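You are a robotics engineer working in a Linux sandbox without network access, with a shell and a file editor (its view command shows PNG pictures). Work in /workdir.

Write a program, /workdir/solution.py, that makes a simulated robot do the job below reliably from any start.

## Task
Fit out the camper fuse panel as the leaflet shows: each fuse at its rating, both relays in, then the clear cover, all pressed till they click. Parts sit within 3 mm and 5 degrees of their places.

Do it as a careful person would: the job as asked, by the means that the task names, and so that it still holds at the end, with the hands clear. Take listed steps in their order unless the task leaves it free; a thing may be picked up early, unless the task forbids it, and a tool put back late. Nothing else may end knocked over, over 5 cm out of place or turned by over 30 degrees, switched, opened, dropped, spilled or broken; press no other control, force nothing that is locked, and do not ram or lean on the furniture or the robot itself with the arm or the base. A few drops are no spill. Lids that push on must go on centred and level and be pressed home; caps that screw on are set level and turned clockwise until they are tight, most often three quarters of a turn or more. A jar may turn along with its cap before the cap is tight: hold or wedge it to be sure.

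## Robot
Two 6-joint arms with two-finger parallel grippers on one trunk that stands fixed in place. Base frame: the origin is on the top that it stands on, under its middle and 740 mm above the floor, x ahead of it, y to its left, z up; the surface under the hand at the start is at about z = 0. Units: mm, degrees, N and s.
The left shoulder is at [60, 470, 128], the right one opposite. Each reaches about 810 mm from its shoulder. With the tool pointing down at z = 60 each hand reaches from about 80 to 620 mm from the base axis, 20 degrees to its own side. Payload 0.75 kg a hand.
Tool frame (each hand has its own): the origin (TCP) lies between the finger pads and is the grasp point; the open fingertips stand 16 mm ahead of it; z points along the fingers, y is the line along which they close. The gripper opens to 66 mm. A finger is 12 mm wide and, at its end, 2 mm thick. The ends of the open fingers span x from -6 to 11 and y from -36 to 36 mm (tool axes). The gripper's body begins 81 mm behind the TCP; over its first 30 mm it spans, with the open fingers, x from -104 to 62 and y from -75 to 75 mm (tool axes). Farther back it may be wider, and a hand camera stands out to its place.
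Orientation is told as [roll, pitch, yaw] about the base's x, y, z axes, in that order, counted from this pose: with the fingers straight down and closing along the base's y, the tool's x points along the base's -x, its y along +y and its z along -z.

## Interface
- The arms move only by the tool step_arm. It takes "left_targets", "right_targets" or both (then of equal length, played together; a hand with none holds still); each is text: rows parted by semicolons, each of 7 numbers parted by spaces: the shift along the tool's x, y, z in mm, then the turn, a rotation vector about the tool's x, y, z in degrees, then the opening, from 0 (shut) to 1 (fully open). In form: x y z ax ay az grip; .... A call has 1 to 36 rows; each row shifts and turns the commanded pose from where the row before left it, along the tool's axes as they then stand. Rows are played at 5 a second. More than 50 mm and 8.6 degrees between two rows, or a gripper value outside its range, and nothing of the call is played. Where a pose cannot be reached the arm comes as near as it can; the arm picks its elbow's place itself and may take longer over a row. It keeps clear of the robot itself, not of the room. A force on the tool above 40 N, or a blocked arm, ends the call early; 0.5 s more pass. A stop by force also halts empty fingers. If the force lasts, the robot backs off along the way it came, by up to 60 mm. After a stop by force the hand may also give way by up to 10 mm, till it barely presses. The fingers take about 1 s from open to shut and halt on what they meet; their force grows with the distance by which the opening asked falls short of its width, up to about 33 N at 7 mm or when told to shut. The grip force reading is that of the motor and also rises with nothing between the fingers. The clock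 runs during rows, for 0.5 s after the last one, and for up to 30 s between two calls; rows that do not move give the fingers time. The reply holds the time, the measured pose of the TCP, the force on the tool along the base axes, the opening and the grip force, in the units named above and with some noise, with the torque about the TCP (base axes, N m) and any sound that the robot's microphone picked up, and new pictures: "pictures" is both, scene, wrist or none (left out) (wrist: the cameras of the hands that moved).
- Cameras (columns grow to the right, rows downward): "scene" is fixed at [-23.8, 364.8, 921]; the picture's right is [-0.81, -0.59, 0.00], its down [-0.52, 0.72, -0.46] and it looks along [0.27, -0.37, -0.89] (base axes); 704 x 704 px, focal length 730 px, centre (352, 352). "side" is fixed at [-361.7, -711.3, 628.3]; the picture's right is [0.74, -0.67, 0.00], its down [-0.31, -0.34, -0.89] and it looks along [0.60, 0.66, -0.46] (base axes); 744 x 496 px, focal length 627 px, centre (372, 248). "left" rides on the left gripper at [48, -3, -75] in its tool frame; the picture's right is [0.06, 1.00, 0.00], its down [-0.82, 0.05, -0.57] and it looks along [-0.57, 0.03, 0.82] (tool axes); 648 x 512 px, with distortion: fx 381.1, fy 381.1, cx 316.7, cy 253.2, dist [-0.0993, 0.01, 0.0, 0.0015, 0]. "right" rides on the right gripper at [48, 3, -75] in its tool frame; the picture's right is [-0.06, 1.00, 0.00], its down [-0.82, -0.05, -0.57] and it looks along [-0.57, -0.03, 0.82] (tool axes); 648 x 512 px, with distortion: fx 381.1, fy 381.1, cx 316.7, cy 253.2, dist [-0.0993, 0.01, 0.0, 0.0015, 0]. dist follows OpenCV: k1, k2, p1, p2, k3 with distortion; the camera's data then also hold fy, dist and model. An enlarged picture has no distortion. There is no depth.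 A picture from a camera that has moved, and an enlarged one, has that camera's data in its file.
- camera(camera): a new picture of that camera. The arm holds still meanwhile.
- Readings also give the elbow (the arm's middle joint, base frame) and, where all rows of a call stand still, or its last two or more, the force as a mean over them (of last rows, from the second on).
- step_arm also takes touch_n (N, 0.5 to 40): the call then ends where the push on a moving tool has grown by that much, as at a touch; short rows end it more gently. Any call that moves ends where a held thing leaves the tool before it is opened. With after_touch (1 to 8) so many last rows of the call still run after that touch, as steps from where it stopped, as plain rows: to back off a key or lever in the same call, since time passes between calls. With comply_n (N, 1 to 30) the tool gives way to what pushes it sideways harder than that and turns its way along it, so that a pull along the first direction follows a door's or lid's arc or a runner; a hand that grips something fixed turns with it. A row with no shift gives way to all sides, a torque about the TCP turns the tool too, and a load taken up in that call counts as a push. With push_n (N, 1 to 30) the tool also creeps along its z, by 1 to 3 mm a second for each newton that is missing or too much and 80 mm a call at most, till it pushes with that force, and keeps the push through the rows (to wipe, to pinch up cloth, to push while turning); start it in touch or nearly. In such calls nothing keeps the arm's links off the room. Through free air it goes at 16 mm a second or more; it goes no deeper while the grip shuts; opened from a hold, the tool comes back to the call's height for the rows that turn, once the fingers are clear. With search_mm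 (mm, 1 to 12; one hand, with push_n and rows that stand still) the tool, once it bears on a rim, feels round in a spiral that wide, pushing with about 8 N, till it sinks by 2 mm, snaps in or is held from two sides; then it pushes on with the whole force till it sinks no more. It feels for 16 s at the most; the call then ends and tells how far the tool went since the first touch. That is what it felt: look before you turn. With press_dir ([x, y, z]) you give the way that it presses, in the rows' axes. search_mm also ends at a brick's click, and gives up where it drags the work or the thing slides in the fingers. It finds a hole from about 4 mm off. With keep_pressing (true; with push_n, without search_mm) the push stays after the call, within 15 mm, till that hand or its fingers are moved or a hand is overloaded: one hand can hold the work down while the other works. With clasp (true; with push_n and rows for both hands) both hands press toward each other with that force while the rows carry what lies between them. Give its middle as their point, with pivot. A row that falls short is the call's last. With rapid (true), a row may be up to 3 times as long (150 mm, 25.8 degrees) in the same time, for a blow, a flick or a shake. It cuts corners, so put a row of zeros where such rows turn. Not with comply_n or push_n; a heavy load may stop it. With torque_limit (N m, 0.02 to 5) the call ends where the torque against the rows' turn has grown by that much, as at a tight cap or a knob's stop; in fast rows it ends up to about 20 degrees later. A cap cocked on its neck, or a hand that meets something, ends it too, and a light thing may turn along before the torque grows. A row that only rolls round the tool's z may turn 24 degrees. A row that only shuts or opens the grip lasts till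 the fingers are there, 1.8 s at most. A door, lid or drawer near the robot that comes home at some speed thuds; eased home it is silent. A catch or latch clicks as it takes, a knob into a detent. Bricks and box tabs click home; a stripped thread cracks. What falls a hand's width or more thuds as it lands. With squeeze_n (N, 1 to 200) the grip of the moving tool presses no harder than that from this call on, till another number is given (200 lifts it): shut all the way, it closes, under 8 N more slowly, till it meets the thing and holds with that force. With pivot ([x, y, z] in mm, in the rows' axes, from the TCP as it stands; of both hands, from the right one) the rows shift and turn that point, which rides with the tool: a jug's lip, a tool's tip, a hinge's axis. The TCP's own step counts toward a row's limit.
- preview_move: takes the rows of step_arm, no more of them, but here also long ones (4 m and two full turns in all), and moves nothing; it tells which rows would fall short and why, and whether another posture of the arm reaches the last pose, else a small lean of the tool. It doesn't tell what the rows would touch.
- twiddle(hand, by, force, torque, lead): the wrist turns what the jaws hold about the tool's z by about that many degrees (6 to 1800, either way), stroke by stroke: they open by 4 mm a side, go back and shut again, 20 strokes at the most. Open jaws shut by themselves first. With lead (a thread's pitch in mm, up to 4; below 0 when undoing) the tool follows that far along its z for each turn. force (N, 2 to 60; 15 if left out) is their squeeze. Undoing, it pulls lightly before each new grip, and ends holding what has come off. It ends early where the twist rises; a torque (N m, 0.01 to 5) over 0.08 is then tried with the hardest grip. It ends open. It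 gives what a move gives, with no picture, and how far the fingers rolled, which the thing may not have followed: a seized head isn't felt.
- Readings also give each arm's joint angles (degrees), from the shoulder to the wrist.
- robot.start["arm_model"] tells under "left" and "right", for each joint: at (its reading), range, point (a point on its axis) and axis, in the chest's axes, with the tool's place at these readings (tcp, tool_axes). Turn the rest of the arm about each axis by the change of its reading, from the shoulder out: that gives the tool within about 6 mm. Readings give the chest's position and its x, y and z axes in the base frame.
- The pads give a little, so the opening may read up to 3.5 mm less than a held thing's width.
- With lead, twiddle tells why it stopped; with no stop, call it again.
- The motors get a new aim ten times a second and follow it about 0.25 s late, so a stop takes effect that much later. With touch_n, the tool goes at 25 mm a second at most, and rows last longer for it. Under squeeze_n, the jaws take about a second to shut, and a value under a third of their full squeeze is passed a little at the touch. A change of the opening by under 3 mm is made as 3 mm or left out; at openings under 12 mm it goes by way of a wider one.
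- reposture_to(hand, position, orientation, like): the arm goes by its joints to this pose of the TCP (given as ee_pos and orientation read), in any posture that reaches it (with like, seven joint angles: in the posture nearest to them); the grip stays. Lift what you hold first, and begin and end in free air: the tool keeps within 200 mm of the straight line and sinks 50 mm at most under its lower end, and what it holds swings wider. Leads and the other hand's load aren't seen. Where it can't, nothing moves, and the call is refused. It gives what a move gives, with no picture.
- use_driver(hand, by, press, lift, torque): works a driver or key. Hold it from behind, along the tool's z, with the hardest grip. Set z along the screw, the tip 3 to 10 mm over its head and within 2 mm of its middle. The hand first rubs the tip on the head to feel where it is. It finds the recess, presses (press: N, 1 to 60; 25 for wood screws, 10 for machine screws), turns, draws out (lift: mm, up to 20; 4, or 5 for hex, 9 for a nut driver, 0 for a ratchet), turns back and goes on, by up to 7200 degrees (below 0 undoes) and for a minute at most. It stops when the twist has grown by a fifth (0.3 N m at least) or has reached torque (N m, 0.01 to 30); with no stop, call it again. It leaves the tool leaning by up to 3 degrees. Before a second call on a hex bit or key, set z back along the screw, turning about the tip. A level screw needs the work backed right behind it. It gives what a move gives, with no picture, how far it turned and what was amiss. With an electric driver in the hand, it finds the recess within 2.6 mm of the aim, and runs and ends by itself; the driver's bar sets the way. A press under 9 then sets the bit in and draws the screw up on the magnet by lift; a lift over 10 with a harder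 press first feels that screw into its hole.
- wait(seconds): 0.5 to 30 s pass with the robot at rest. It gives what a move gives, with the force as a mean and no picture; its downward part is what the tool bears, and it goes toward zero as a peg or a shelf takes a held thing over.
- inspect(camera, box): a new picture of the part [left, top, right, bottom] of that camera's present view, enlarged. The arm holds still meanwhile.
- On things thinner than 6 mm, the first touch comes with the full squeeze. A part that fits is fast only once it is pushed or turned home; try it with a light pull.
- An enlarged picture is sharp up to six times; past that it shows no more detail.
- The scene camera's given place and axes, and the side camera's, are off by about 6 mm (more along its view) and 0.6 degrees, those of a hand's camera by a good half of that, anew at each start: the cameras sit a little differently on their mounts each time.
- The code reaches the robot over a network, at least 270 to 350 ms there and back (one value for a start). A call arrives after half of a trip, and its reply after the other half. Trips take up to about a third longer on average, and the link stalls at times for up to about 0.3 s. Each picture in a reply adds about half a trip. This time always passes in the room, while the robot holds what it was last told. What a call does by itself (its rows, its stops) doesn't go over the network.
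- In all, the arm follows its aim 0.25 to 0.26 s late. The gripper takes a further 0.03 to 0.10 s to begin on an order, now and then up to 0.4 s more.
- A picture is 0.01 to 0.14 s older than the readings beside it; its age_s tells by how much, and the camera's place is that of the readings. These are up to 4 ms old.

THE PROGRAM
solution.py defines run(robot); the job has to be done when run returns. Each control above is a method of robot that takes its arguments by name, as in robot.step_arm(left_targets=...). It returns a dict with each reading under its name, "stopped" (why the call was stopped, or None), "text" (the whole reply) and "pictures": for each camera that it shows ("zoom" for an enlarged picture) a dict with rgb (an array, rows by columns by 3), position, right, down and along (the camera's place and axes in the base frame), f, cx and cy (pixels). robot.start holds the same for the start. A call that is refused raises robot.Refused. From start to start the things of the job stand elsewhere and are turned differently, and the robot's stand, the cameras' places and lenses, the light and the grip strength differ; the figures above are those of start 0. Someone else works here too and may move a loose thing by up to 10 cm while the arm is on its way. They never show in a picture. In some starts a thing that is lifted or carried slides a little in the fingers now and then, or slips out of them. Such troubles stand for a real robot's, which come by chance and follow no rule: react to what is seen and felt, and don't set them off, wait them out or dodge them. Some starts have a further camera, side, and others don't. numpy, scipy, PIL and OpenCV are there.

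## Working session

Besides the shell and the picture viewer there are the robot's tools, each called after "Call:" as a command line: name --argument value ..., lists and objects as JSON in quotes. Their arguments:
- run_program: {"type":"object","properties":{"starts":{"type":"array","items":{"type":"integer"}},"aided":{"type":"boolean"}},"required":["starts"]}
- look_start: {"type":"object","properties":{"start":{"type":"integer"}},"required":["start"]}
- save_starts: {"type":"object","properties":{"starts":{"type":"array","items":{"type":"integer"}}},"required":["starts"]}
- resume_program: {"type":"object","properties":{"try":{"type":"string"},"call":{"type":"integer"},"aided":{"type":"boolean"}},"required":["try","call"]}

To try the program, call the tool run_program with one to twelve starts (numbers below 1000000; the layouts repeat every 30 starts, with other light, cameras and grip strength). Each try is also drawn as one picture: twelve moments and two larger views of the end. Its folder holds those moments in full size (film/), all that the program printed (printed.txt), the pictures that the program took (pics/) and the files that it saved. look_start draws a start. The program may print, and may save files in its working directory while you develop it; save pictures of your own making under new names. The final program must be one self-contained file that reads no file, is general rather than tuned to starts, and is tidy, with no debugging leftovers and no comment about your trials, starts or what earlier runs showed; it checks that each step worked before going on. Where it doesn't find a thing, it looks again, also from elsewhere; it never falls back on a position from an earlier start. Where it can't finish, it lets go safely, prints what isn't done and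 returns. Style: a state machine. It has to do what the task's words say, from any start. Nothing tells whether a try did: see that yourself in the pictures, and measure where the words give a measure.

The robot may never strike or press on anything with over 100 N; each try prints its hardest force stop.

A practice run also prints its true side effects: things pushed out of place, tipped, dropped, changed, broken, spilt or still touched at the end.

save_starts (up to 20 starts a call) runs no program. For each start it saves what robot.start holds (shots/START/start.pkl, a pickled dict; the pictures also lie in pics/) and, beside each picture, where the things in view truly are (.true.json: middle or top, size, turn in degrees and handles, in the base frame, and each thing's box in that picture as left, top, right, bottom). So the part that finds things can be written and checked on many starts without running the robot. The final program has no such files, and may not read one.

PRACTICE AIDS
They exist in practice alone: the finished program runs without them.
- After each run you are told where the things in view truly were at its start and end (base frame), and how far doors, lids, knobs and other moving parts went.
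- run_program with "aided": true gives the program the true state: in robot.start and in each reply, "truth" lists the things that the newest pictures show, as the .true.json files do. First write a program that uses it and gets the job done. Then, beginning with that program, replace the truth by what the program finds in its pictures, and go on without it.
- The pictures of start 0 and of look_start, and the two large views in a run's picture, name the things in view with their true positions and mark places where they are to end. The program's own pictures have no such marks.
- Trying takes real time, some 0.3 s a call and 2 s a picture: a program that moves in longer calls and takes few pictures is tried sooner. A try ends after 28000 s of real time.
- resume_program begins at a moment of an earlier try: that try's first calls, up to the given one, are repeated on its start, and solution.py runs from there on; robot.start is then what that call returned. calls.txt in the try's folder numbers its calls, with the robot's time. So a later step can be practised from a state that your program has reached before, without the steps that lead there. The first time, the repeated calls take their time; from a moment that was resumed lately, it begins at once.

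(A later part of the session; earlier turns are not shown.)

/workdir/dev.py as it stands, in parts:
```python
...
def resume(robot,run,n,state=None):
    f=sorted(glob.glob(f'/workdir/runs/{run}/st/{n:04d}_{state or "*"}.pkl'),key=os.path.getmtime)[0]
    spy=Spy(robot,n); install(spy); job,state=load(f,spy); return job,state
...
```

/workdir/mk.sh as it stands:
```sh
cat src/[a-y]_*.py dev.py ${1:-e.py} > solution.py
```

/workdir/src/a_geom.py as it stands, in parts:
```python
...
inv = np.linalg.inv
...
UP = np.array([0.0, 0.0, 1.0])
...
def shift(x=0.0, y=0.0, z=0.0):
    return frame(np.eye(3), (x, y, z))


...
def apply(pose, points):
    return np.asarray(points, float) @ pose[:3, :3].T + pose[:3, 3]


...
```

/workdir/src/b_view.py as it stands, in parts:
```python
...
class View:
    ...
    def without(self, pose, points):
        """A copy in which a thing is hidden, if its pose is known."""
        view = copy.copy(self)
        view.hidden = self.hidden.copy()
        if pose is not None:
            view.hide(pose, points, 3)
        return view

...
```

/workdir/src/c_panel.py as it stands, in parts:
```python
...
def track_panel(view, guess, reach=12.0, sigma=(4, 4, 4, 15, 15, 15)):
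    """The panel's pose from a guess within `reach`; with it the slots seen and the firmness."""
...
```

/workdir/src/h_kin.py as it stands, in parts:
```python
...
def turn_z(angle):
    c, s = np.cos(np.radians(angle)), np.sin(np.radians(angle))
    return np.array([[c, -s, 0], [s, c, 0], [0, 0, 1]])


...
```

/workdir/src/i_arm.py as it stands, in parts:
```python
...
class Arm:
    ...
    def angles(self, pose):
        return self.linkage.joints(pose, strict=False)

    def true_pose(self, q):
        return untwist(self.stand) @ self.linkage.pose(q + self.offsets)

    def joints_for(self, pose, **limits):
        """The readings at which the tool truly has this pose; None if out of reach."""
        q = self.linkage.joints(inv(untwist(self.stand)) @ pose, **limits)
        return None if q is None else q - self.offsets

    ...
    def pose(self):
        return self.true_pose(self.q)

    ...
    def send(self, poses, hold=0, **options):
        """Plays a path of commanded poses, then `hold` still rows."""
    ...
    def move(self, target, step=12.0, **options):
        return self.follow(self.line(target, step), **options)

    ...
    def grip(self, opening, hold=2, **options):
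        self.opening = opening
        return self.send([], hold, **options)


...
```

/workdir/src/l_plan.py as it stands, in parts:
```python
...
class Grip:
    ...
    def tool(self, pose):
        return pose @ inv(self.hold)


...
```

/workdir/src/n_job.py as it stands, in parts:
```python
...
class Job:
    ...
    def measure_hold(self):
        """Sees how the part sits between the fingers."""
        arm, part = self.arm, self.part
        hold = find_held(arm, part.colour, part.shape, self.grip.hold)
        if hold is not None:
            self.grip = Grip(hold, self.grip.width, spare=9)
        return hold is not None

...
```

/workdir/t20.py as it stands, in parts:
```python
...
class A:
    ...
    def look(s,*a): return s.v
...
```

```bash
cd /workdir; cut -c1-170 runs/018_start2/printed.txt | head -62
```

```text
{1: array([0.08, 0.72, 0.02, 0.7 , 0.25, 0.07]), -1: array([-0.15, -1.49, -0.66,  0.33, -0.22, -0.14])} [ 56.67  39.99  55.77   1.92  85.33 -32.4 ]
h1    c [-0.18  0.7  -0.69  0.24] q [ 0.01 -0.01  0.06 -0.05] lead [-0.19  0.72 -0.75  0.29] tau [0.53 0.54 2.6  2.2 ] p [-0.1  0.  -0.2]
h1    c [-0.18  0.7  -0.69  0.24] q [-0.    0.    0.03 -0.04] lead [-0.18  0.7  -0.72  0.28] tau [-0.04  0.9   2.49  1.9 ] p [-0.   0.  -0.2]
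h1    c [-0.18  0.7  -0.69  0.24] q [-0.    0.04 -0.03 -0.01] lead [-0.18  0.67 -0.66  0.25] tau [0.54 0.62 2.1  1.67] p [ 0.1 -0.1 -0.2]
h1    c [-0.18  0.7  -0.69  0.24] q [-0.    0.04 -0.02 -0.03] lead [-0.18  0.66 -0.67  0.26] tau [-0.13 -0.08  1.71  1.7 ] p [ 0.1 -0.1 -0.3]
h1    c [-0.18  0.7  -0.69  0.24] q [-0.01  0.08 -0.07 -0.01] lead [-0.17  0.62 -0.62  0.25] tau [0.19 0.7  2.18 1.71] p [ 0.19 -0.2  -0.4 ]
h4    c [-0.18  0.7  -0.69  0.24] q [-0.02  0.1  -0.1  -0.  ] lead [-0.16  0.61 -0.59  0.24] tau [0.1  0.58 1.93 1.55] p [ 0.29 -0.2  -0.4 ]
h4    c [-0.18  0.7  -0.69  0.24] q [-0.02  0.11 -0.11 -0.01] lead [-0.16  0.59 -0.58  0.24] tau [-0.    0.35  1.57  1.31] p [ 0.39 -0.2  -0.5 ]
h4    c [-0.18  0.7  -0.69  0.24] q [-0.03  0.15 -0.17  0.02] lead [-0.15  0.55 -0.52  0.21] tau [0.9  1.66 3.86 2.67] p [ 0.49 -0.3  -0.5 ]
dn    c [-0.18  0.73 -0.55  0.07] q [-0.05  0.11 -0.1  -0.1 ] lead [-0.13  0.62 -0.45  0.16] tau [0.36 1.6  3.54 2.43] p [ 0.59 -0.4  -0.51]
dn    c [-0.18  0.76 -0.41 -0.1 ] q [-0.05  0.15 -0.17 -0.07] lead [-0.13  0.61 -0.24 -0.04] tau [0.33 0.27 2.1  1.91] p [ 0.68 -0.5  -0.51]
dn    c [-0.18  0.79 -0.27 -0.27] q [-0.06  0.19 -0.17 -0.1 ] lead [-0.12  0.6  -0.09 -0.17] tau [ 0.5  -0.31  1.09  1.38] p [ 0.78 -0.6  -0.91]
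dn    c [-0.18  0.82 -0.13 -0.44] q [-0.06  0.58 -0.27 -0.04] lead [-0.12  0.24  0.14 -0.4 ] tau [0.46 0.93 3.29 2.79] p [ 0.67 -0.48 -4.04]
dn    c [-0.18  0.85  0.01 -0.61] q [-0.05  0.62 -0.33 -0.16] lead [-0.13  0.23  0.33 -0.45] tau [0.02 0.13 1.81 1.83] p [ 1.06 -0.99 -4.13]
dn    c [-0.18  0.88  0.14 -0.77] q [-0.11  0.63 -0.38 -0.2 ] lead [-0.07  0.25  0.53 -0.58] tau [ 0.39 -0.63  0.46  0.95] p [ 1.55 -1.09 -3.93]
dn    c [-0.18  0.91  0.28 -0.94] q [-0.12  0.64 -0.34 -0.38] lead [-0.06  0.28  0.62 -0.56] tau [ 0.34 -1.22 -0.47  0.35] p [ 1.94 -1.4  -4.22]
dn    c [-0.18  0.94  0.41 -1.11] q [-0.14  0.67  0.3  -0.93] lead [-0.04  0.27  0.11 -0.18] tau [-0.25 -1.93 -2.27 -0.97] p [ 1.64 -0.67 -7.93]
dn    c [-0.18  0.98  0.54 -1.27] q [-0.11  0.73  0.8  -1.4 ] lead [-0.07  0.25 -0.26  0.12] tau [ 0.11 -2.18 -2.94 -1.47] p [  1.23  -0.36 -11.03]
dn    c [-0.18  1.01  0.68 -1.44] q [-0.12  0.75  0.82 -1.44] lead [-0.06  0.26 -0.15  0.  ] tau [ 0.06 -1.56 -1.59 -0.51] p [  1.33  -0.36 -11.33]
dn    c [-0.18  1.05  0.81 -1.6 ] q [-0.12  0.76  0.85 -1.47] lead [-0.06  0.29 -0.04 -0.13] tau [ 0.04 -0.26  0.84  1.07] p [  1.33  -0.36 -11.53]
dn    c [-0.18  1.08  0.93 -1.77] q [-0.12  0.76  0.87 -1.51] lead [-0.06  0.32  0.06 -0.26] tau [ 0.28 -0.41  0.72  1.05] p [  1.33  -0.36 -11.73]
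dn    c [-0.18  1.12  1.06 -1.93] q [-0.14  0.82  0.8  -1.58] lead [-0.04  0.29  0.26 -0.35] tau [ 0.28 -1.18 -0.28  0.51] p [  1.61  -0.76 -11.93]
dn    c [-0.18  1.15  1.19 -2.09] q [-0.14  0.74  1.02 -1.84] lead [-0.04  0.42  0.17 -0.25] tau [-0.09 -0.35  0.78  1.1 ] p [  1.81  -0.76 -12.22]
up    c [-0.18  1.12  1.06 -1.93] q [-0.15  0.78  0.96 -1.83] lead [-0.03  0.34  0.1  -0.1 ] tau [0.48 1.24 3.61 2.71] p [  1.91  -0.86 -12.32]
up    c [-0.18  1.08  0.93 -1.77] q [-0.19  0.84  0.87 -1.74] lead [ 0.01  0.24  0.07 -0.02] tau [ 0.2  -0.66  0.11  0.4 ] p [  2.01  -0.86 -12.44]
up    c [-0.18  1.05  0.81 -1.6 ] q [-0.2   0.84  0.89 -1.76] lead [ 0.02  0.21 -0.09  0.16] tau [0.47 1.19 2.26 1.38] p [  2.11  -0.76 -12.54]
up    c [-0.18  1.01  0.68 -1.44] q [-0.18  0.82  0.91 -1.68] lead [ 0.    0.19 -0.23  0.24] tau [0.28 1.47 2.84 1.72] p [  1.92  -0.46 -12.43]
up    c [-0.18  0.98  0.54 -1.27] q [-0.19  0.85  0.84 -1.65] lead [ 0.01  0.12 -0.3   0.38] tau [0.03 1.03 2.32 1.49] p [  2.02  -0.56 -12.43]
up    c [-0.18  0.94  0.41 -1.11] q [-0.18  0.95  0.6  -1.27] lead [-0.   -0.01 -0.18  0.17] tau [0.08 2.13 4.42 2.92] p [  1.83  -0.25 -12.05]
up    c [-0.18  0.91  0.28 -0.94] q [-0.22  0.96  0.15 -0.93] lead [ 0.04 -0.05  0.12 -0.01] tau [0.23 2.38 4.45 2.82] p [ 2.33 -0.67 -9.85]
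up    c [-0.18  0.88  0.14 -0.77] q [-0.22  0.99  0.06 -0.86] lead [ 0.04 -0.11  0.08  0.09] tau [0.18 1.7  3.86 2.63] p [ 2.43 -0.77 -9.65]
up    c [-0.18  0.85  0.01 -0.61] q [-0.22  0.99  0.06 -0.86] lead [ 0.04 -0.14 -0.05  0.26] tau [0.29 1.24 2.04 1.13] p [ 2.43 -0.77 -9.65]
up    c [-0.18  0.82 -0.13 -0.44] q [-0.21  0.98  0.09 -0.87] lead [ 0.03 -0.16 -0.22  0.44] tau [ 0.05 -0.39 -0.64 -0.56] p [ 2.33 -0.77 -9.65]
up    c [-0.18  0.79 -0.27 -0.27] q [-0.17  0.93  0.12 -0.42] lead [-0.01 -0.14 -0.39  0.15] tau [0.39 2.58 4.1  2.37] p [ 1.27  0.55 -9.37]
up    c [-0.18  0.76 -0.41 -0.1 ] q [-0.2   0.88  0.17 -0.5 ] lead [ 0.02 -0.12 -0.57  0.4 ] tau [-0.1   0.83  1.64  1.  ] p [ 1.37  0.46 -9.17]
up    c [-0.18  0.73 -0.55  0.07] q [-0.2   0.91  0.07 -0.44] lead [ 0.02 -0.18 -0.62  0.5 ] tau [0.07 0.97 1.54 0.85] p [ 1.47  0.35 -8.97]
up    c [-0.18  0.7  -0.69  0.24] q [-0.24  1.04 -0.17 -0.04] lead [ 0.06 -0.34 -0.52  0.28] tau [-0.02  2.05  3.41  1.99] p [ 1.38  0.87 -8.9 ]
j1    c [-0.18  0.95 -0.69  0.24] q [-0.17  1.05 -0.61  0.22] lead [-0.01 -0.1  -0.08  0.02] tau [0.36 1.31 3.67 2.65] p [ 1.98  0.22 -6.76]
j1    c [-0.18  1.2  -0.69  0.24] q [-0.17  1.09 -0.67  0.25] lead [-0.01  0.11 -0.02 -0.01] tau [ 0.25 -0.16  0.47  0.67] p [ 2.08  0.12 -6.76]
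j1    c [-0.18  1.45 -0.69  0.24] q [-0.2   1.04 -0.55  0.05] lead [ 0.02  0.41 -0.14  0.18] tau [ 0.36 -1.36 -1.33 -0.38] p [ 1.86 -0.26 -6.98]
j1    c [-0.18  1.7  -0.69  0.24] q [-0.21  1.32 -0.6   0.27] lead [ 0.03  0.38 -0.09 -0.04] tau [0.35 2.12 4.42 2.98] p [ 1.68  0.56 -9.31]
j1    c [-0.18  1.95 -0.69  0.24] q [-0.18  1.34 -0.59  0.2 ] lead [-0.    0.62 -0.1   0.04] tau [ 0.17 -1.48 -1.03 -0.02] p [ 1.77  0.35 -9.49]
j1    c [-0.18  2.2  -0.69  0.24] q [-0.21  1.64 -0.52  0.09] lead [ 0.03  0.57 -0.17  0.14] tau [-0.37  0.45  2.41  2.03] p [  1.66   0.58 -12.72]
j1    c [-0.18  2.45 -0.69  0.24] q [-0.2   1.95 -0.58  0.2 ] lead [ 0.02  0.5  -0.11  0.03] tau [-0.08  1.74  4.04  2.81] p [  1.36   0.9  -15.35]
j1    c [-0.18  2.7  -0.69  0.24] q [-0.18  2.42 -0.86  0.38] lead [ 0.    0.28  0.17 -0.14] tau [-0.01  2.27  4.93  3.36] p [  1.24   0.72 -18.29]
j1    c [-0.18  2.95 -0.69  0.24] q [-0.17  2.43 -0.85  0.22] lead [-0.01  0.52  0.16  0.02] tau [-0.01 -0.83  0.09  0.52] p [  1.53   0.31 -18.48]
j1    c [-0.18  2.7  -0.69  0.24] q [-0.18  2.48 -0.91  0.45] lead [ 0.    0.22  0.22 -0.22] tau [ 0.02 -0.78  0.03  0.49] p [  1.35   0.92 -18.59]
j1    c [-0.18  2.45 -0.69  0.24] q [-0.17  2.47 -0.93  0.57] lead [-0.01 -0.02  0.24 -0.33] tau [0.63 2.11 4.52 3.07] p [  1.26   1.22 -18.38]
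j1    c [-0.18  2.2  -0.69  0.24] q [-0.17  2.51 -1.    0.6 ] lead [-0.01 -0.3   0.31 -0.36] tau [ 0.39 -0.47 -0.58 -0.17] p [  1.36   1.12 -18.39]
j1    c [-0.18  1.95 -0.69  0.24] q [-0.18  2.52 -1.02  0.61] lead [ 0.   -0.57  0.33 -0.37] tau [0.44 0.64 1.34 0.85] p [  1.46   1.12 -18.39]
j1    c [-0.18  1.7  -0.69  0.24] q [-0.17  2.54 -1.    0.43] lead [-0.   -0.83  0.31 -0.2 ] tau [-0.21  0.74  0.68  0.24] p [  1.74   0.71 -18.67]
j1    c [-0.18  1.45 -0.69  0.24] q [-0.22  2.46 -0.89  0.32] lead [ 0.04 -1.    0.2  -0.09] tau [ 0.45  0.74  0.23 -0.26] p [  1.95   0.81 -18.47]
j1    c [-0.18  1.2  -0.69  0.24] q [-0.21  2.45 -0.85  0.29] lead [ 0.03 -1.24  0.16 -0.06] tau [ 0.08 -1.76 -4.3  -3.06] p [  1.85   0.81 -18.57]
j1    c [-0.18  0.95 -0.69  0.24] q [-0.21  2.44 -0.87  0.31] lead [ 0.03 -1.49  0.18 -0.08] tau [ 0.2   0.67 -1.29 -1.64] p [  1.85   0.81 -18.47]
j1    c [-0.18  0.7  -0.69  0.24] q [-0.21  2.43 -0.91  0.36] lead [ 0.03 -1.73  0.22 -0.12] tau [-0.2  -1.01 -3.8  -2.97] p [  1.85   0.81 -18.17]
j1    c [-0.18  0.45 -0.69  0.24] q [-0.19  2.38 -0.91  0.36] lead [ 0.01 -1.93  0.22 -0.13] tau [ 0.32  1.34 -0.37 -1.17] p [  1.95   0.8  -17.66]
j1    c [-0.18  0.2  -0.69  0.24] q [-0.2   2.32 -0.89  0.41] lead [ 0.02 -2.11  0.2  -0.17] tau [-0.7   1.72 -0.25 -1.31] p [  1.96   1.   -17.15]
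j1    c [-0.18 -0.05 -0.69  0.24] q [-0.2   1.76 -0.93  0.34] lead [ 0.02 -1.81  0.24 -0.1 ] tau [ 0.09 -1.64 -5.08 -3.86] p [  2.25   0.06 -11.71]
j2    c [-0.18 -0.05 -0.54  0.24] q [-0.2   1.69 -0.83  0.3 ] lead [ 0.02 -1.74  0.29 -0.06] tau [-0.11 -0.64 -3.68 -3.28] p [  2.16   0.26 -11.61]
j2    c [-0.18 -0.05 -0.39  0.24] q [-0.23  1.67 -0.78  0.33] lead [ 0.05 -1.72  0.39 -0.1 ] tau [-0.3  -1.31 -4.54 -3.63] p [  1.96   0.47 -11.63]
j2    c [-0.18 -0.05 -0.24  0.24] q [-0.21  1.48  0.17  0.01] lead [ 0.03 -1.52 -0.41  0.23] tau [-0.06 -1.6  -4.87 -3.63] p [  0.51   2.72 -14.74]
j2    c [-0.18 -0.05 -0.09  0.24] q [-0.22  1.44  0.1   0.35] lead [ 0.04 -1.48 -0.19 -0.11] tau [0.35 2.79 2.85 1.07] p [  0.23   3.52 -13.95]
```

```bash
cd /workdir; grep -n 'search\|push_n\|touch_n' runs/0{05,07,08,09,10,11,12,13,14}_*/solution.py | grep -v 'options.keys' | cut -c1-200; for r in 008 009 010 011; do echo == $r; sed -n '/^def run/,$p' runs/${r}_start15/solution.py | cut -c1-220 | head -30; done; head -70 runs/011_start15/printed.txt | cut -c1-140
```

```text
== 008
def run(robot):
    A,k=restore(robot,'007_start15'); a=A['left']; panel=k['panel']; H=k['H']
    S=panel@shift(0,FUSE_Y[0],DECK_Z)
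    def rep(tag):
        F=inv(S)@a.pose@H; C=inv(S)@a.true_pose(a.angles(a.command))@H
        r=a.reply
        extra=[l for l in r['text'].split('\n') if not l.startswith(('t:','left_','right_','left j','right j','chest','pict'))]
        print(tag,'t',r['t'],'fuse',F[:3,3],rotvec(F),'cmd',C[:3,3],'F',a.force,r['stopped'] or '',extra or '')
    rep('start')
    for z in (16,13,11,9,7,5,3,1,-1,-3,-5,-8,-11):
        a.move(shift(z=z)@S@inv(H),hold=1) if z==16 else a.send([a.linkage.pose(a.angles(a.command))@shift(z=last-z)],1)
        last=z
        rep(f'z{z}')
        if z in (11,5,-11): keep('fs',a.look(),side='left',H=H); keep('fs',a.look([170,20,470,260]),side='left',H=H)
        if a.reply['stopped']: break
    a.grip(46,3); rep('open')
    a.move(shift(z=50)@a.pose); keep('fo',a.look(),side='left',H=H); keep('fo',a.look([170,20,470,260]),side='left',H=H)
    print(tru(robot.camera(camera='scene'),'green'))
    dump(A,**k)
== 009
def run(robot):
    A,k=restore(robot,'007_start15'); a=A['left']; panel=k['panel']; H=k['H']
    H,q=inhand(a,H); print(q,twist(inv(k['H'])@H))
    P,n=seepanel(a,panel,H); print(n,twist(inv(panel)@P))
    S=P@shift(0,FUSE_Y[0],DECK_Z)
    def rep(tag):
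        F=inv(S)@a.pose@H; C=inv(S)@a.true_pose(a.angles(a.command))@H
        r=a.reply
        print(tag,'t',r['t'],'tip',apply(F,[0,0,-12.7]),rotvec(F),'cmd',apply(C,[0,0,-12.7]),'F',a.force,r['stopped'] or '',extra(r))
    for i in range(4):
        a.move(shift(z=16)@S@inv(H)); rep('hover')
        if norm((inv(S)@a.pose@H)[:2,3])<.4: break
    P,n=seepanel(a,panel,H); print(n,twist(inv(panel)@P)); S=P@shift(0,FUSE_Y[0],DECK_Z)
    a.move(shift(z=13.5)@S@inv(H)); rep('low')
    for z in range(12):
        a.send([a.command@shift(z=2)],1)
        rep(f'z{z}')
        if z in (1,5,11): print(twist(inv(H)@inhand(a,H)[0]))
        if a.reply['stopped'] or a.force[2]>30: break
    a.grip(46,3); rep('open')
    a.move(shift(z=50)@a.pose); keep('fo',a.look(),side='left',H=H)
    print(tru(robot.camera(camera='scene'),'green'))
    dump(A,**k)
== 010
def run(robot):
    A,k=restore(robot,'007_start15'); a=A['left']; panel=k['panel']; H=k['H']
    S=panel@shift(0,FUSE_Y[0],DECK_Z+25)
    T=a.linkage.pose(a.joints_for(S@inv(H)))
    def rep(tag):
        r=a.reply; P=read_pose(r,'left'); qr=np.array(r['left_joint angles'])[[0,1,3,4,5,6]]
        print(tag,'t',r['t'],'d',P[:3,3]-T[:3,3],'c-p',a.command[:3,3]-P[:3,3],'lag',a.angles(a.command)-a.q,a.angles(a.command)-qr,'F',a.force)
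    print(a.q, a.angles(shift(z=-10)@T)-a.angles(T))
    for rep_ in range(3):
        a.send([shift(z=25)@T],1); rep('up')
        for z in (15,10,7,5,3,1,0,-1,-3):
            a.send([shift(z=z)@T],1); rep(f'z{z}')
    for dx,dy in((0,0),(0,0),(0,0),(.5,0),(1,0),(1,.5),(1,1),(0,0)):
        a.send([shift(dx+2,dy+1,16)@T,shift(dx+2,dy+1,16)@T]+[shift(dx+2*max(z-6,0)/10,dy+max(z-6,0)/10,z)@T for z in(14,12,10,8,6,4,2,0)],1); rep(f'rep {dx} {dy}')
    a.send([],10); rep('wait')
== 011
def run(robot):
    A,k=restore(robot,'007_start15'); a=A['left']; panel=k['panel']; H=k['H']@shift(.7,3.6,0)
    H,q=inhand(a,H); print(q,twist(inv(k['H'])@H))
    P,n=seepanel(a,panel,H); print(n,twist(inv(panel)@P))
    S=P@shift(0,FUSE_Y[0],DECK_Z)
    def tip(): return apply(inv(S)@a.pose@H,[0,0,-12.7])
    a.move(shift(z=16)@S@inv(H))
    P,n=seepanel(a,panel,H); print(n,twist(inv(panel)@P)); S=P@shift(0,FUSE_Y[0],DECK_Z)
    for dx,dy in [(0,0),(0,.5),(0,1),(0,1.5),(0,2),(0,2.5),(0,-1),(0,-2),(.5,0),(1,0),(1.5,0),(2,0),(2.5,0),(-1,0),(-2,0),(0,0)]:
        a.move(S@shift(dx,dy,12.7+12)@inv(H),step=3)
        a.move(S@shift(dx,dy,12.7+3)@inv(H),step=2)
        s=f'{dx} {dy}: '
        for i in range(6):
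            t=tip(); e=np.array([dx,dy])-t[:2]
            s+=f'{t} {a.force[2]:.0f} | '
            if t[2]<-3 or a.force[2]>13: break
            a.send([shift(*(.7*e if t[2]>.4 else 0*e),-2)@a.command],1)
        print(s,tip(),a.force,extra(a.reply))
        a.move(shift(z=8)@a.pose,step=2)
        H2,q=inhand(a,H); print('    slip',q,twist(inv(H)@H2)); H=H2
0.98 [ 0.05  0.5   0.64  0.72  3.66 -0.48]
13 [-0.08  0.11  0.01 -0.24  0.2  -0.2 ]
11 [-0.05  0.11  0.02 -0.24 -0.09 -0.46]
0 0: [ 0.27 -1.69  1.69] 4 | [-0.21  0.01 -1.9 ] 6 | [-0.21  0.01 -2.5 ] 4 | [-0.21  0.01 -2.5 ] 4 | [-0.21 -0.09 -2.7 ] 8 | [-0.27 -0.36 -4
    slip 0.98 [-0.01 -0.09  0.01  0.03  0.04  0.09]
0 0.5: [-0.46 -0.33  5.19] 5 | [-0.29 -0.63  2.69] 4 | [-0.84  0.38 -1.  ] 3 | [-0.94 -0.33 -1.41] 5 | [-0.5  -0.3  -2.22] 7 | [-0.44 -0.21 
    slip 0.98 [ 0.08  0.   -0.04  0.   -0.   -0.05]
0 1: [0.02 0.41 3.48] 4 | [-0.61  0.67  0.22] 4 | [-0.46  0.1  -1.  ] 5 | [-0.52 -0.07 -2.42] 6 | [-0.73 -0.37 -3.22] 8 |  [-0.73 -0.37 -3.2
    slip 0.98 [-0.11 -0.12  0.05  0.01 -0.    0.06]
0 1.5: [0.2  2.43 2.88] 4 | [0.09 2.23 1.18] 4 | [-0.02  1.83  0.38] 10 | [0.05 1.56 0.35] 14 |  [0.05 1.56 0.35] [ 2.3 -1.4 13.8] 
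    slip 0.98 [ 0.19  0.04 -0.05 -0.   -0.01 -0.11]
0 2: [0.1  2.13 0.14] 11 | [0.16 2.06 0.13] 14 |  [0.16 2.06 0.13] [ 4.2 -7.  14.2] 
    slip 0.98 [-0.06  0.    0.   -0.    0.01  0.06]
0 2.5: [-0.12  3.42  0.23] 4 | [-0.12  3.42  0.23] 7 | [-0.13  3.42  0.13] 11 | [0.13 3.05 0.11] 15 |  [0.13 3.05 0.11] [ 0.6 -0.3 15.1] 
    slip 0.98 [ 0.11 -0.02  0.05  0.    0.   -0.04]
0 -1: [-1.02 -1.02  2.12] 4 | [-1.09 -0.58 -0.43] 5 | [-0.99 -0.58 -0.53] 12 | [-0.64 -0.43 -2.28] 6 | [-0.27 -0.49 -3.22] 9 |  [-0.27 -0.49
    slip 0.98 [ 0.44 -0.1   0.04  0.03  0.15  0.12]
0 -2: [ 0.79 -1.46  2.65] 4 | [ 0.66 -1.52  1.62] 4 | [ 0.84 -1.62  0.22] 10 | [ 0.84 -1.72  0.22] 12 | [ 1.09 -2.1   0.2 ] 16 |  [ 1.09 -2.
    slip 0.98 [ 0.1   0.04 -0.05 -0.02 -0.02 -0.05]
0.5 0: [0.01 0.54 1.79] 2 | [0.01 0.7  1.22] 4 | [-0.    0.5  -0.18] 5 | [ 0.18 -0.3  -1.69] 7 | [ 0.07 -0.3  -1.89] 9 | [-0.01 -0.19 -2.7 ]
    slip 0.98 [-0.05 -0.16  0.04  0.05  0.03  0.09]
1 0: [1.31 0.   3.03] 3 | [1.34 0.03 1.61] 3 | [1.52 0.14 0.01] 4 | [ 1.41  0.14 -0.39] 10 | [ 0.15 -0.35 -1.5 ] 10 | [-0.1  -0.01 -3.73] 8 
    slip 0.98 [-0.    0.15 -0.09 -0.03 -0.01 -0.01]
1.5 0: [1.68 1.44 2.9 ] 4 | [1.31 1.57 0.55] 3 | [1.31 1.37 0.35] 7 | [ 1.18 -0.85 -0.31] 11 | [ 1.18 -0.85 -0.31] 13 |  [ 1.18 -0.85 -0.31]
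    slip 0.98 [ 0.3   0.01  0.03 -0.02  0.01 -0.09]
2 0: [1.99 0.62 2.94] 4 | [1.86 0.52 1.14] 4 | [1.67 0.79 0.17] 9 | [1.75 0.62 0.04] 13 | [2.1  0.15 0.22] 15 |  [2.1  0.15 0.22] [ 2.1 -1.5
    slip 0.99 [ 0.04  0.13 -0.07 -0.02  0.04  0.1 ]
2.5 0: [3.04 0.48 3.15] 2 | [2.62 0.79 0.31] 4 | [2.62 0.79 0.31] 9 | [2.87 0.42 0.29] 12 | [ 3.12 -0.36  0.07] 14 |  [ 3.12 -0.36  0.07] [ 
    slip 0.98 [ 0.15  0.06 -0.   -0.02  0.02 -0.02]
-1 0: [-1.42  0.7   1.54] 4 | [-1.71  1.03  0.2 ] 8 | [-1.01 -0.27 -1.29] 4 | [-0.72 -0.07 -1.89] 6 | [-0.49  0.06 -3.4 ] 8 |  [-0.49  0.06 
    slip 0.98 [-0.07 -0.24  0.07  0.09  0.01  0.07]
-2 0: [-2.1   1.24  2.57] 3 | [-1.64  0.63 -0.13] 5 | [-1.66  0.27 -0.46] 5 | [-1.05 -0.22 -1.57] 6 | [-0.59 -0.07 -2.42] 7 | [-0.63 -0.43 -
    slip 0.98 [ 0.05 -0.1   0.06  0.01 -0.01 -0.03]
0 0: [-0.15 -0.29  3.39] 4 | [-0.28 -0.49  0.99] 4 | [-0.51 -0.28 -1.61] 6 | [-0.54 -0.34 -2.04] 7 | [-0.55 -0.24 -2.84] 8 | [-0.3  -0.15 -3
    slip 0.98 [ 0.01 -0.04 -0.01  0.01  0.03  0.06]
```

```bash
cd /workdir; cat > e.py <<'E'
def run(robot):
    job,state=resume(robot,'017_start2',115,'insert'); arm=job.arm; part=job.part; shape=part.shape
    view = arm.look().without(arm.pose @ job.grip.hold, shape.all_points)
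    seat=track_panel(view, job.bench.panel, 5, (1, 1, 1, 3, 3, 3))[0]@part.seat
    seat = max((seat @ twin for twin in shape.twins), key=lambda pose: np.trace((inv(pose) @ arm.pose @ job.grip.hold)[:3, :3]))
    def tip(): return apply(arm.pose@job.grip.hold,(0,0,-12.7))-seat[:3,3]
    def ctip(): return apply(arm.true_pose(arm.angles(arm.command))@job.grip.hold,(0,0,-12.7))-seat[:3,3]
    print(list(arm.reply.keys()))
    for aim in ((0,0),(2,0),(0,2.5),(-2,-2)):
        T=job.grip.tool(shift(*aim,12.7)@seat)
        arm.move(shift(z=20)@T,6); arm.move(shift(z=2)@T,4); print('AIM',aim,'tip',tip(),'cmd',ctip(),arm.force,'t',arm.reply['t'])
        d=arm.command[:3,:3].T@-UP
        r=arm.send([],3,push_n=12,search_mm=4,press_dir=[float(x) for x in d]); print('  tip',tip(),arm.force,'t',r['t'],r['stopped']); 
        if aim==(0,0): print(r['text'], [k for k in r.keys()])
        arm.send([],2); print('  hold',tip(),arm.force)
        p=arm.pose
        arm.send([shift(z=10*i)@arm.command for i in (1,2,3)],2); print('  up 30',tip(),'cmd',ctip(),arm.force)
        job.measure_hold()
E
sh mk.sh
```

```text
(no output)
```

Call:
resume_program --try "017_start2" --call 115 --aided true

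```text
start 2: the program ran to its end; ended at 292 s after 25 calls; force stops 0; side effects: maxi fuse red is still touched; picture: runs/019_start2/film.png
truly, at the start (base frame, mm): blue blade fuse middle [242.0, 257.0, 24.0], turned -109.0 degrees; yellow blade fuse middle [229.0, 219.0, 24.0], turned -109.0 degrees; orange blade fuse middle [203.0, 143.0, 24.0], turned -109.0 degrees; green blade fuse middle [189.0, 106.0, 24.0], turned -109.0 degrees; red blade fuse middle [176.0, 68.0, 24.0], turned -109.0 degrees; cube relay middle [98.0, -79.0, 14.0], turned 173.0 degrees; cube relay middle [178.0, -279.0, 14.0], turned 57.0 degrees; clear fuse cover middle [364.0, -304.0, 20.0], turned 11.0 degrees; relay holder middle [225.0, -125.0, 10.0], turned -90.0 degrees; purple blade fuse middle [216.0, 181.0, 24.0], turned -109.0 degrees; fuse holder middle [209.0, 162.0, 10.0], turned -109.0 degrees; leaflet middle [589.0, -21.0, 133.0], turned -87.0 degrees; padlock middle [640.0, 470.0, 8.0], turned -50.0 degrees
truly, at the end (base frame, mm): blue blade fuse middle [242.0, 256.0, 24.0], turned -110.0 degrees; yellow blade fuse middle [229.0, 219.0, 24.0], turned -110.0 degrees; orange blade fuse middle [202.0, 143.0, 24.0], turned -110.0 degrees; green blade fuse middle [350.0, 53.0, 34.0], turned -90.0 degrees; red blade fuse middle [348.0, 22.0, 56.0], turned -90.0 degrees; cube relay middle [98.0, -79.0, 14.0], turned 173.0 degrees; cube relay middle [178.0, -279.0, 14.0], turned 57.0 degrees; clear fuse cover middle [364.0, -304.0, 20.0], turned 11.0 degrees; relay holder middle [225.0, -125.0, 10.0], turned -90.0 degrees; fuse holder middle [209.0, 162.0, 10.0], turned -110.0 degrees; purple blade fuse middle [215.0, 181.0, 24.0],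 turned -110.0 degrees; leaflet middle [589.0, -21.0, 133.0], turned -87.0 degrees; safety goggles middle [620.0, -550.0, 37.0], turned -76.0 degrees
angles', 'left_elbow', 'right_ee_pos', 'right_orientation', 'right_force', 'right_mean force', 'right_moment', 'right_grip_width', 'right_grasp_force', 'right_joint angles', 'right_elbow', "left joints allow a turn about the tool's z of", 'the left tool went since the first touch', 'chest position', 'chest axes', 'stopped in row 3 (left hand)', 'truth', 'pictures']
  hold [ 0.41  1.71 -7.55] [ 1.1 -1.5  1.2]
  up 30 [-0.67  3.7  10.35] cmd [ 0.63  1.62 22.46] [-2.8  3.8 -5.3]
     find_held v122 q=0.93 w=28.2 [-0.32 -0.31  0.09  0.07 -0.11  0.35]
AIM (2, 0) tip [ 2.43 -0.4   1.29] cmd [  1.77   2.92 -10.05] [ 2.8 -3.9  9. ] t 238.6
   !! 125 ['the left tool went since the first touch: [-1.6, 1.0, -8.0]', 'stopped in row 3 (left hand): it sank and bears again, or is held from two sides; the commanded pose is now the measured one']
  tip [ 0.45  0.42 -6.81] [-0.2 -0.5  1.6] t 244.0 stopped in row 3 (left hand): it sank and bears again, or is held from two sides; the commanded pose is now the measured one
  hold [ 0.45  0.42 -6.81] [ 0.6 -0.7  1.1]
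  up 30 [-0.96  1.75 11.68] cmd [ 0.62  0.29 23.19] [-3.8  4.8 -5.2]
     find_held v128 q=0.93 w=28.2 [ 2.02 -0.34  0.41  0.05  0.55  0.54]
AIM (0, 2.5) tip [0.64 5.41 1.17] cmd [ -1.32   5.94 -11.19] [ 1.4 -1.3 12. ] t 250.7
   !! 131 ['the left tool went since the first touch: [-4.0, 0.4, -5.7]', 'stopped in row 3 (left hand): it sank and bears again, or is held from two sides; the commanded pose is now the measured one']
  tip [-3.33  5.27 -4.8 ] [0.7 0.2 0.4] t 264.4 stopped in row 3 (left hand): it sank and bears again, or is held from two sides; the commanded pose is now the measured one
  hold [-3.59  5.08 -4.82] [-0.7  0.4  0.7]
  up 30 [-4.74  7.11 12.61] cmd [-3.1   5.17 25.21] [-1.5  3.4 -5.2]
     find_held v134 q=0.72 w=28.2 [28.49  0.01  2.33 -0.04  5.19  3.97]
AIM (-2, -2) tip [-4.18 -1.22  0.47] cmd [-2.63  0.71 -9.89] [-0.9  0.3  4. ] t 272.3
   !! 137 ['the left tool went since the first touch: [3.4, 2.4, -5.1]', 'stopped in row 3 (left hand): it sank and bears again, or is held from two sides; the commanded pose is now the measured one']
  tip [ 0.76 -1.7  -4.81] [0.4 0.6 2.6] t 288.6 stopped in row 3 (left hand): it sank and bears again, or is held from two sides; the commanded pose is now the measured one
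  hold [ 0.76 -1.7  -4.81] [ 1.3 -0.4  0.8]
  up 30 [-1.5   1.27  7.54] cmd [ 1.3  -1.93 25.24] [-0.3  0.  -6.5]
     find_held v140 q=0.64 w=28.2 [-10.13  -3.64   2.99   0.94  -2.6   -0.66]
```

```bash
cd /workdir; cut -c1-600 runs/019_start2/printed.txt | head -40
```

```text
     panel here v116 (14, array([ 0.04, -0.12,  0.01,  0.07, -0.32,  0.02]))
['stopped', 'text', 't', 'left_ee_pos', 'left_orientation', 'left_force', 'left_mean force', 'left_moment', 'left_grip_width', 'left_grasp_force', 'left_joint angles', 'left_elbow', 'right_ee_pos', 'right_orientation', 'right_force', 'right_mean force', 'right_moment', 'right_grip_width', 'right_grasp_force', 'right_joint angles', 'right_elbow', "left joints allow a turn about the tool's z of", 'chest position', 'chest axes']
AIM (0, 0) tip [ 1.39 -1.32  3.11] cmd [ 0.87  1.06 -4.75] [ 2.3 -3.3  3.7] t 223.8
   !! 119 ['the left tool went since the first touch: [-1.7, 3.4, -8.5]', 'stopped in row 3 (left hand): it sank and bears again, or is held from two sides; the commanded pose is now the measured one']
  tip [ 0.41  1.71 -7.55] [ 0.6 -1.4  1.4] t 231.5 stopped in row 3 (left hand): it sank and bears again, or is held from two sides; the commanded pose is now the measured one
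t: 231.5
left_ee_pos: [348.9, 23.1, 60.6]
left_orientation: [-1.0, -1.7, -87.8]
left_force: [0.6, -1.4, 1.4]
left_mean force: [1.44, -2.51, 11.72]
left_moment: [-0.07, -0.09, -0.04]
left_grip_width: 28.2
left_grasp_force: 24.3
left_joint angles: [56.5, 39.2, 0.0, 62.9, 1.8, 77.0, -31.8]
left_elbow: [190.2, 274.0, 323.0]
right_ee_pos: [301.9, -483.1, 283.1]
right_orientation: [-1.3, -3.1, -1.2]
right_force: [0.3, -0.7, -0.5]
right_mean force: [0.09, 0.03, 0.06]
right_moment: [0.04, -0.01, -0.01]
right_grip_width: 65.9
right_grasp_force: 0.0
right_joint angles: [-2.0, -23.2, 0.0, 102.6, -1.3, 97.5, -1.0]
right_elbow: [-2.9, -468.0, 427.1]
left joints allow a turn about the tool's z of: [140.0, -200.0]
the left tool went since the first touch: [-1.7, 3.4, -8.5]
chest position: [0.1, -0.1, 127.9]
chest axes: [[1.0, 0.0, 0.0], [0.0, 1.0, 0.0], [0.0, 0.0, 1.0]]
stopped in row 3 (left hand): it sank and bears again, or is held from two sides; the commanded pose is now the measured one ['stopped', 'text', 't', 'left_ee_pos', 'left_orientation', 'left_force', 'left_mean force', 'left_moment', 'left_grip_width', 'left_grasp_force', 'left_joint angles', 'left_elbow', 'right_ee_pos', 'right_orientation', 'right_force', 'right_mean force', 'right_moment', 'right_grip_width', 'right_grasp_force', 'right_joint angles', 'right_elbow', "left joints allow a turn about the tool's z of", 'the left tool went since the first touch', 'chest position', 'chest axes', '
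  hold [ 0.41  1.71 -7.55] [ 1.1 -1.5  1.2]
  up 30 [-0.67  3.7  10.35] cmd [ 0.63  1.62 22.46] [-2.8  3.8 -5.3]
     find_held v122 q=0.93 w=28.2 [-0.32 -0.31  0.09  0.07 -0.11  0.35]
AIM (2, 0) tip [ 2.43 -0.4   1.29] cmd [  1.77   2.92 -10.05] [ 2.8 -3.9  9. ] t 238.6
   !! 125 ['the left tool went since the first touch: [-1.6, 1.0, -8.0]', 'stopped in row 3 (left hand): it sank and bears again, or is held from two sides; the commanded pose is now the measured one']
  tip [ 0.45  0.42 -6.81] [-0.2 -0.5  1.6] t 244.0 stopped in row 3 (left hand): it sank and bears again, or is held from two sides; the commanded pose is now the measured one
  hold [ 0.45  0.42 -6.81] [ 0.6 -0.7  1.1]
  up 30 [-0.96  1.75 11.68] cmd [ 0.62  0.29 23.19] [-3.8  4.8 -5.2]
     find_held v128 q=0.93 w=28.2 [ 2.02 -0.34  0.41  0.05  0.55  0.54]
AIM (0, 2.5) tip [0.64 5.41 1.17] cmd [ -1.32   5.94 -11.19] [ 1.4 -1.3 12. ] t 250.7
   !! 131 ['the left tool went since the first touch: [-4.0, 0.4, -5.7]', 'stopped in row 3 (left hand): it sank and bears again, or is held from two sides; the commanded pose is now the measured one']
```

```bash
cd /workdir; cat > e.py <<'E'
def run(robot):
    job,state=resume(robot,'017_start2',115,'insert'); arm=job.arm
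    T=arm.pose@shift(z=12); rng=np.random.default_rng(0)
    def tip(P): return apply(P@job.grip.hold,(0,0,-12.7))
    down=np.array([0,.3,.1,.5,-.1,0]); up=np.array([0,-1.7,-.3,.5,.1,0])
    for H,step,hold in ((24,3,1),(24,6,1),(24,12,1),(24,24,1),(10,5,1),(10,10,1),(50,17,1)):
        E=[];Q=[]
        for i in range(7):
            t=shift(*rng.uniform(-1,1,2),0)@T
            arm.send([arm.linkage.pose(arm.joints_for(shift(z=H)@t)+up)],1)
            n=int(round(H/step))
            arm.send([arm.linkage.pose(arm.joints_for(shift(z=H*(1-k/n))@t)+down) for k in range(1,n+1)],hold)
            E.append(tip(arm.pose)-tip(t)); Q.append(arm.angles(arm.command)-arm.q)
        E=np.array(E);Q=np.array(Q); R=E@turn_z(-57)
        print(H,step,'radial',R[:,0],'tang',R[:,1],'z',R[:,2]); print('     lead',Q.mean(0),'sd',Q.std(0))
E
sh mk.sh
```

```text
(no output)
```

Call:
resume_program --try "017_start2" --call 115 --aided true

```text
start 2: the program ran to its end; ended at 359 s after 98 calls; force stops 0; side effects: maxi fuse red is still touched; maxi fuse red does not stay where it was left; picture: runs/020_start2/film.png
truly, at the start (base frame, mm): blue blade fuse middle [242.0, 257.0, 24.0], turned -109.0 degrees; yellow blade fuse middle [229.0, 219.0, 24.0], turned -109.0 degrees; orange blade fuse middle [203.0, 143.0, 24.0], turned -109.0 degrees; green blade fuse middle [189.0, 106.0, 24.0], turned -109.0 degrees; red blade fuse middle [176.0, 68.0, 24.0], turned -109.0 degrees; cube relay middle [98.0, -79.0, 14.0], turned 173.0 degrees; cube relay middle [178.0, -279.0, 14.0], turned 57.0 degrees; clear fuse cover middle [364.0, -304.0, 20.0], turned 11.0 degrees; relay holder middle [225.0, -125.0, 10.0], turned -90.0 degrees; purple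 blade fuse middle [216.0, 181.0, 24.0], turned -109.0 degrees; fuse holder middle [209.0, 162.0, 10.0], turned -109.0 degrees; leaflet middle [589.0, -21.0, 133.0], turned -87.0 degrees; padlock middle [640.0, 470.0, 8.0], turned -50.0 degrees
truly, at the end (base frame, mm): blue blade fuse middle [242.0, 256.0, 24.0], turned -110.0 degrees; yellow blade fuse middle [229.0, 219.0, 24.0], turned -110.0 degrees; orange blade fuse middle [202.0, 143.0, 24.0], turned -110.0 degrees; green blade fuse middle [350.0, 53.0, 34.0], turned -90.0 degrees; red blade fuse middle [349.0, 19.0, 59.0], turned -91.0 degrees; cube relay middle [98.0, -79.0, 14.0], turned 173.0 degrees; cube relay middle [178.0, -279.0, 14.0], turned 57.0 degrees; clear fuse cover middle [364.0, -304.0, 20.0], turned 11.0 degrees; relay holder middle [225.0, -125.0, 10.0], turned -90.0 degrees; fuse holder middle [209.0, 162.0, 10.0], turned -110.0 degrees; purple blade fuse middle [215.0, 181.0, 24.0], turned -110.0 degrees; leaflet middle [589.0, -21.0, 133.0], turned -87.0 degrees; safety goggles middle [620.0, -550.0, 37.0], turned -76.0 degrees
24 3 radial [2.4  2.41 2.57 3.14 2.4  3.17 2.66] tang [-0.96 -0.1  -0.87 -0.08 -0.19  0.55  0.38] z [4.05 3.92 3.13 3.64 3.42 4.01 2.01]
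     lead [ 0.08  0.01  1.3   0.29 -0.74  0.08] sd [0.07 0.13 0.26 0.06 0.23 0.14]
24 6 radial [1.3  2.6  2.57 4.02 2.11 3.24 3.67] tang [1.85 1.28 1.68 2.41 2.97 1.79 0.47] z [1.84 2.43 2.03 2.11 0.12 3.61 1.11]
     lead [ 0.3  -0.03  1.08  0.26 -0.44  0.3 ] sd [0.08 0.19 0.33 0.04 0.15 0.06]
24 12 radial [4.13 0.11 0.9  2.07 2.05 2.62 3.15] tang [ 0.29 -1.13 -0.21  1.15  1.12  0.78  0.92] z [ 0.01 -0.47  2.82  1.81  1.75  3.29  2.  ]
     lead [ 0.17  0.09  0.8   0.21 -0.32  0.26] sd [0.08 0.29 0.5  0.07 0.21 0.07]
24 24 radial [4.47 1.02 4.64 4.56 4.42 4.2  4.76] tang [-0.27 -0.09  0.96  2.17  0.82 -0.96  0.1 ] z [4.09 0.22 4.42 2.93 3.39 2.5  2.48]
     lead [ 0.16 -0.29  1.74  0.23 -0.82  0.29] sd [0.09 0.15 0.5  0.06 0.29 0.11]
10 5 radial [1.51 0.82 3.95 4.51 3.08 3.61 4.37] tang [0.06 2.03 2.22 2.26 2.09 2.1  1.98] z [-3.19 -1.36  2.1   3.62  3.13  2.53  3.1 ]
     lead [ 0.31 -0.27  1.41  0.24 -0.66  0.44] sd [0.06 0.2  0.66 0.07 0.42 0.04]
10 10 radial [3.85 5.6  6.   3.69 4.85 2.36 4.94] tang [ 1.29  0.39  0.05 -0.72 -1.91 -0.95  0.31] z [ 0.63  1.1   2.29 -1.48  2.99 -2.56  1.89]
     lead [ 0.09 -0.58  1.83  0.26 -0.71  0.21] sd [0.11 0.12 0.44 0.05 0.25 0.13]
50 17 radial [5.1  3.47 5.08 1.99 3.4  4.59 3.6 ] tang [ 0.8  -0.7   1.62  0.57  1.6   2.33 -0.35] z [2.8  1.52 2.83 5.33 2.92 1.3  3.43]
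     lead [ 0.19 -0.18  1.53  0.27 -0.65  0.34] sd [0.11 0.36 0.47 0.05 0.19 0.15]
```

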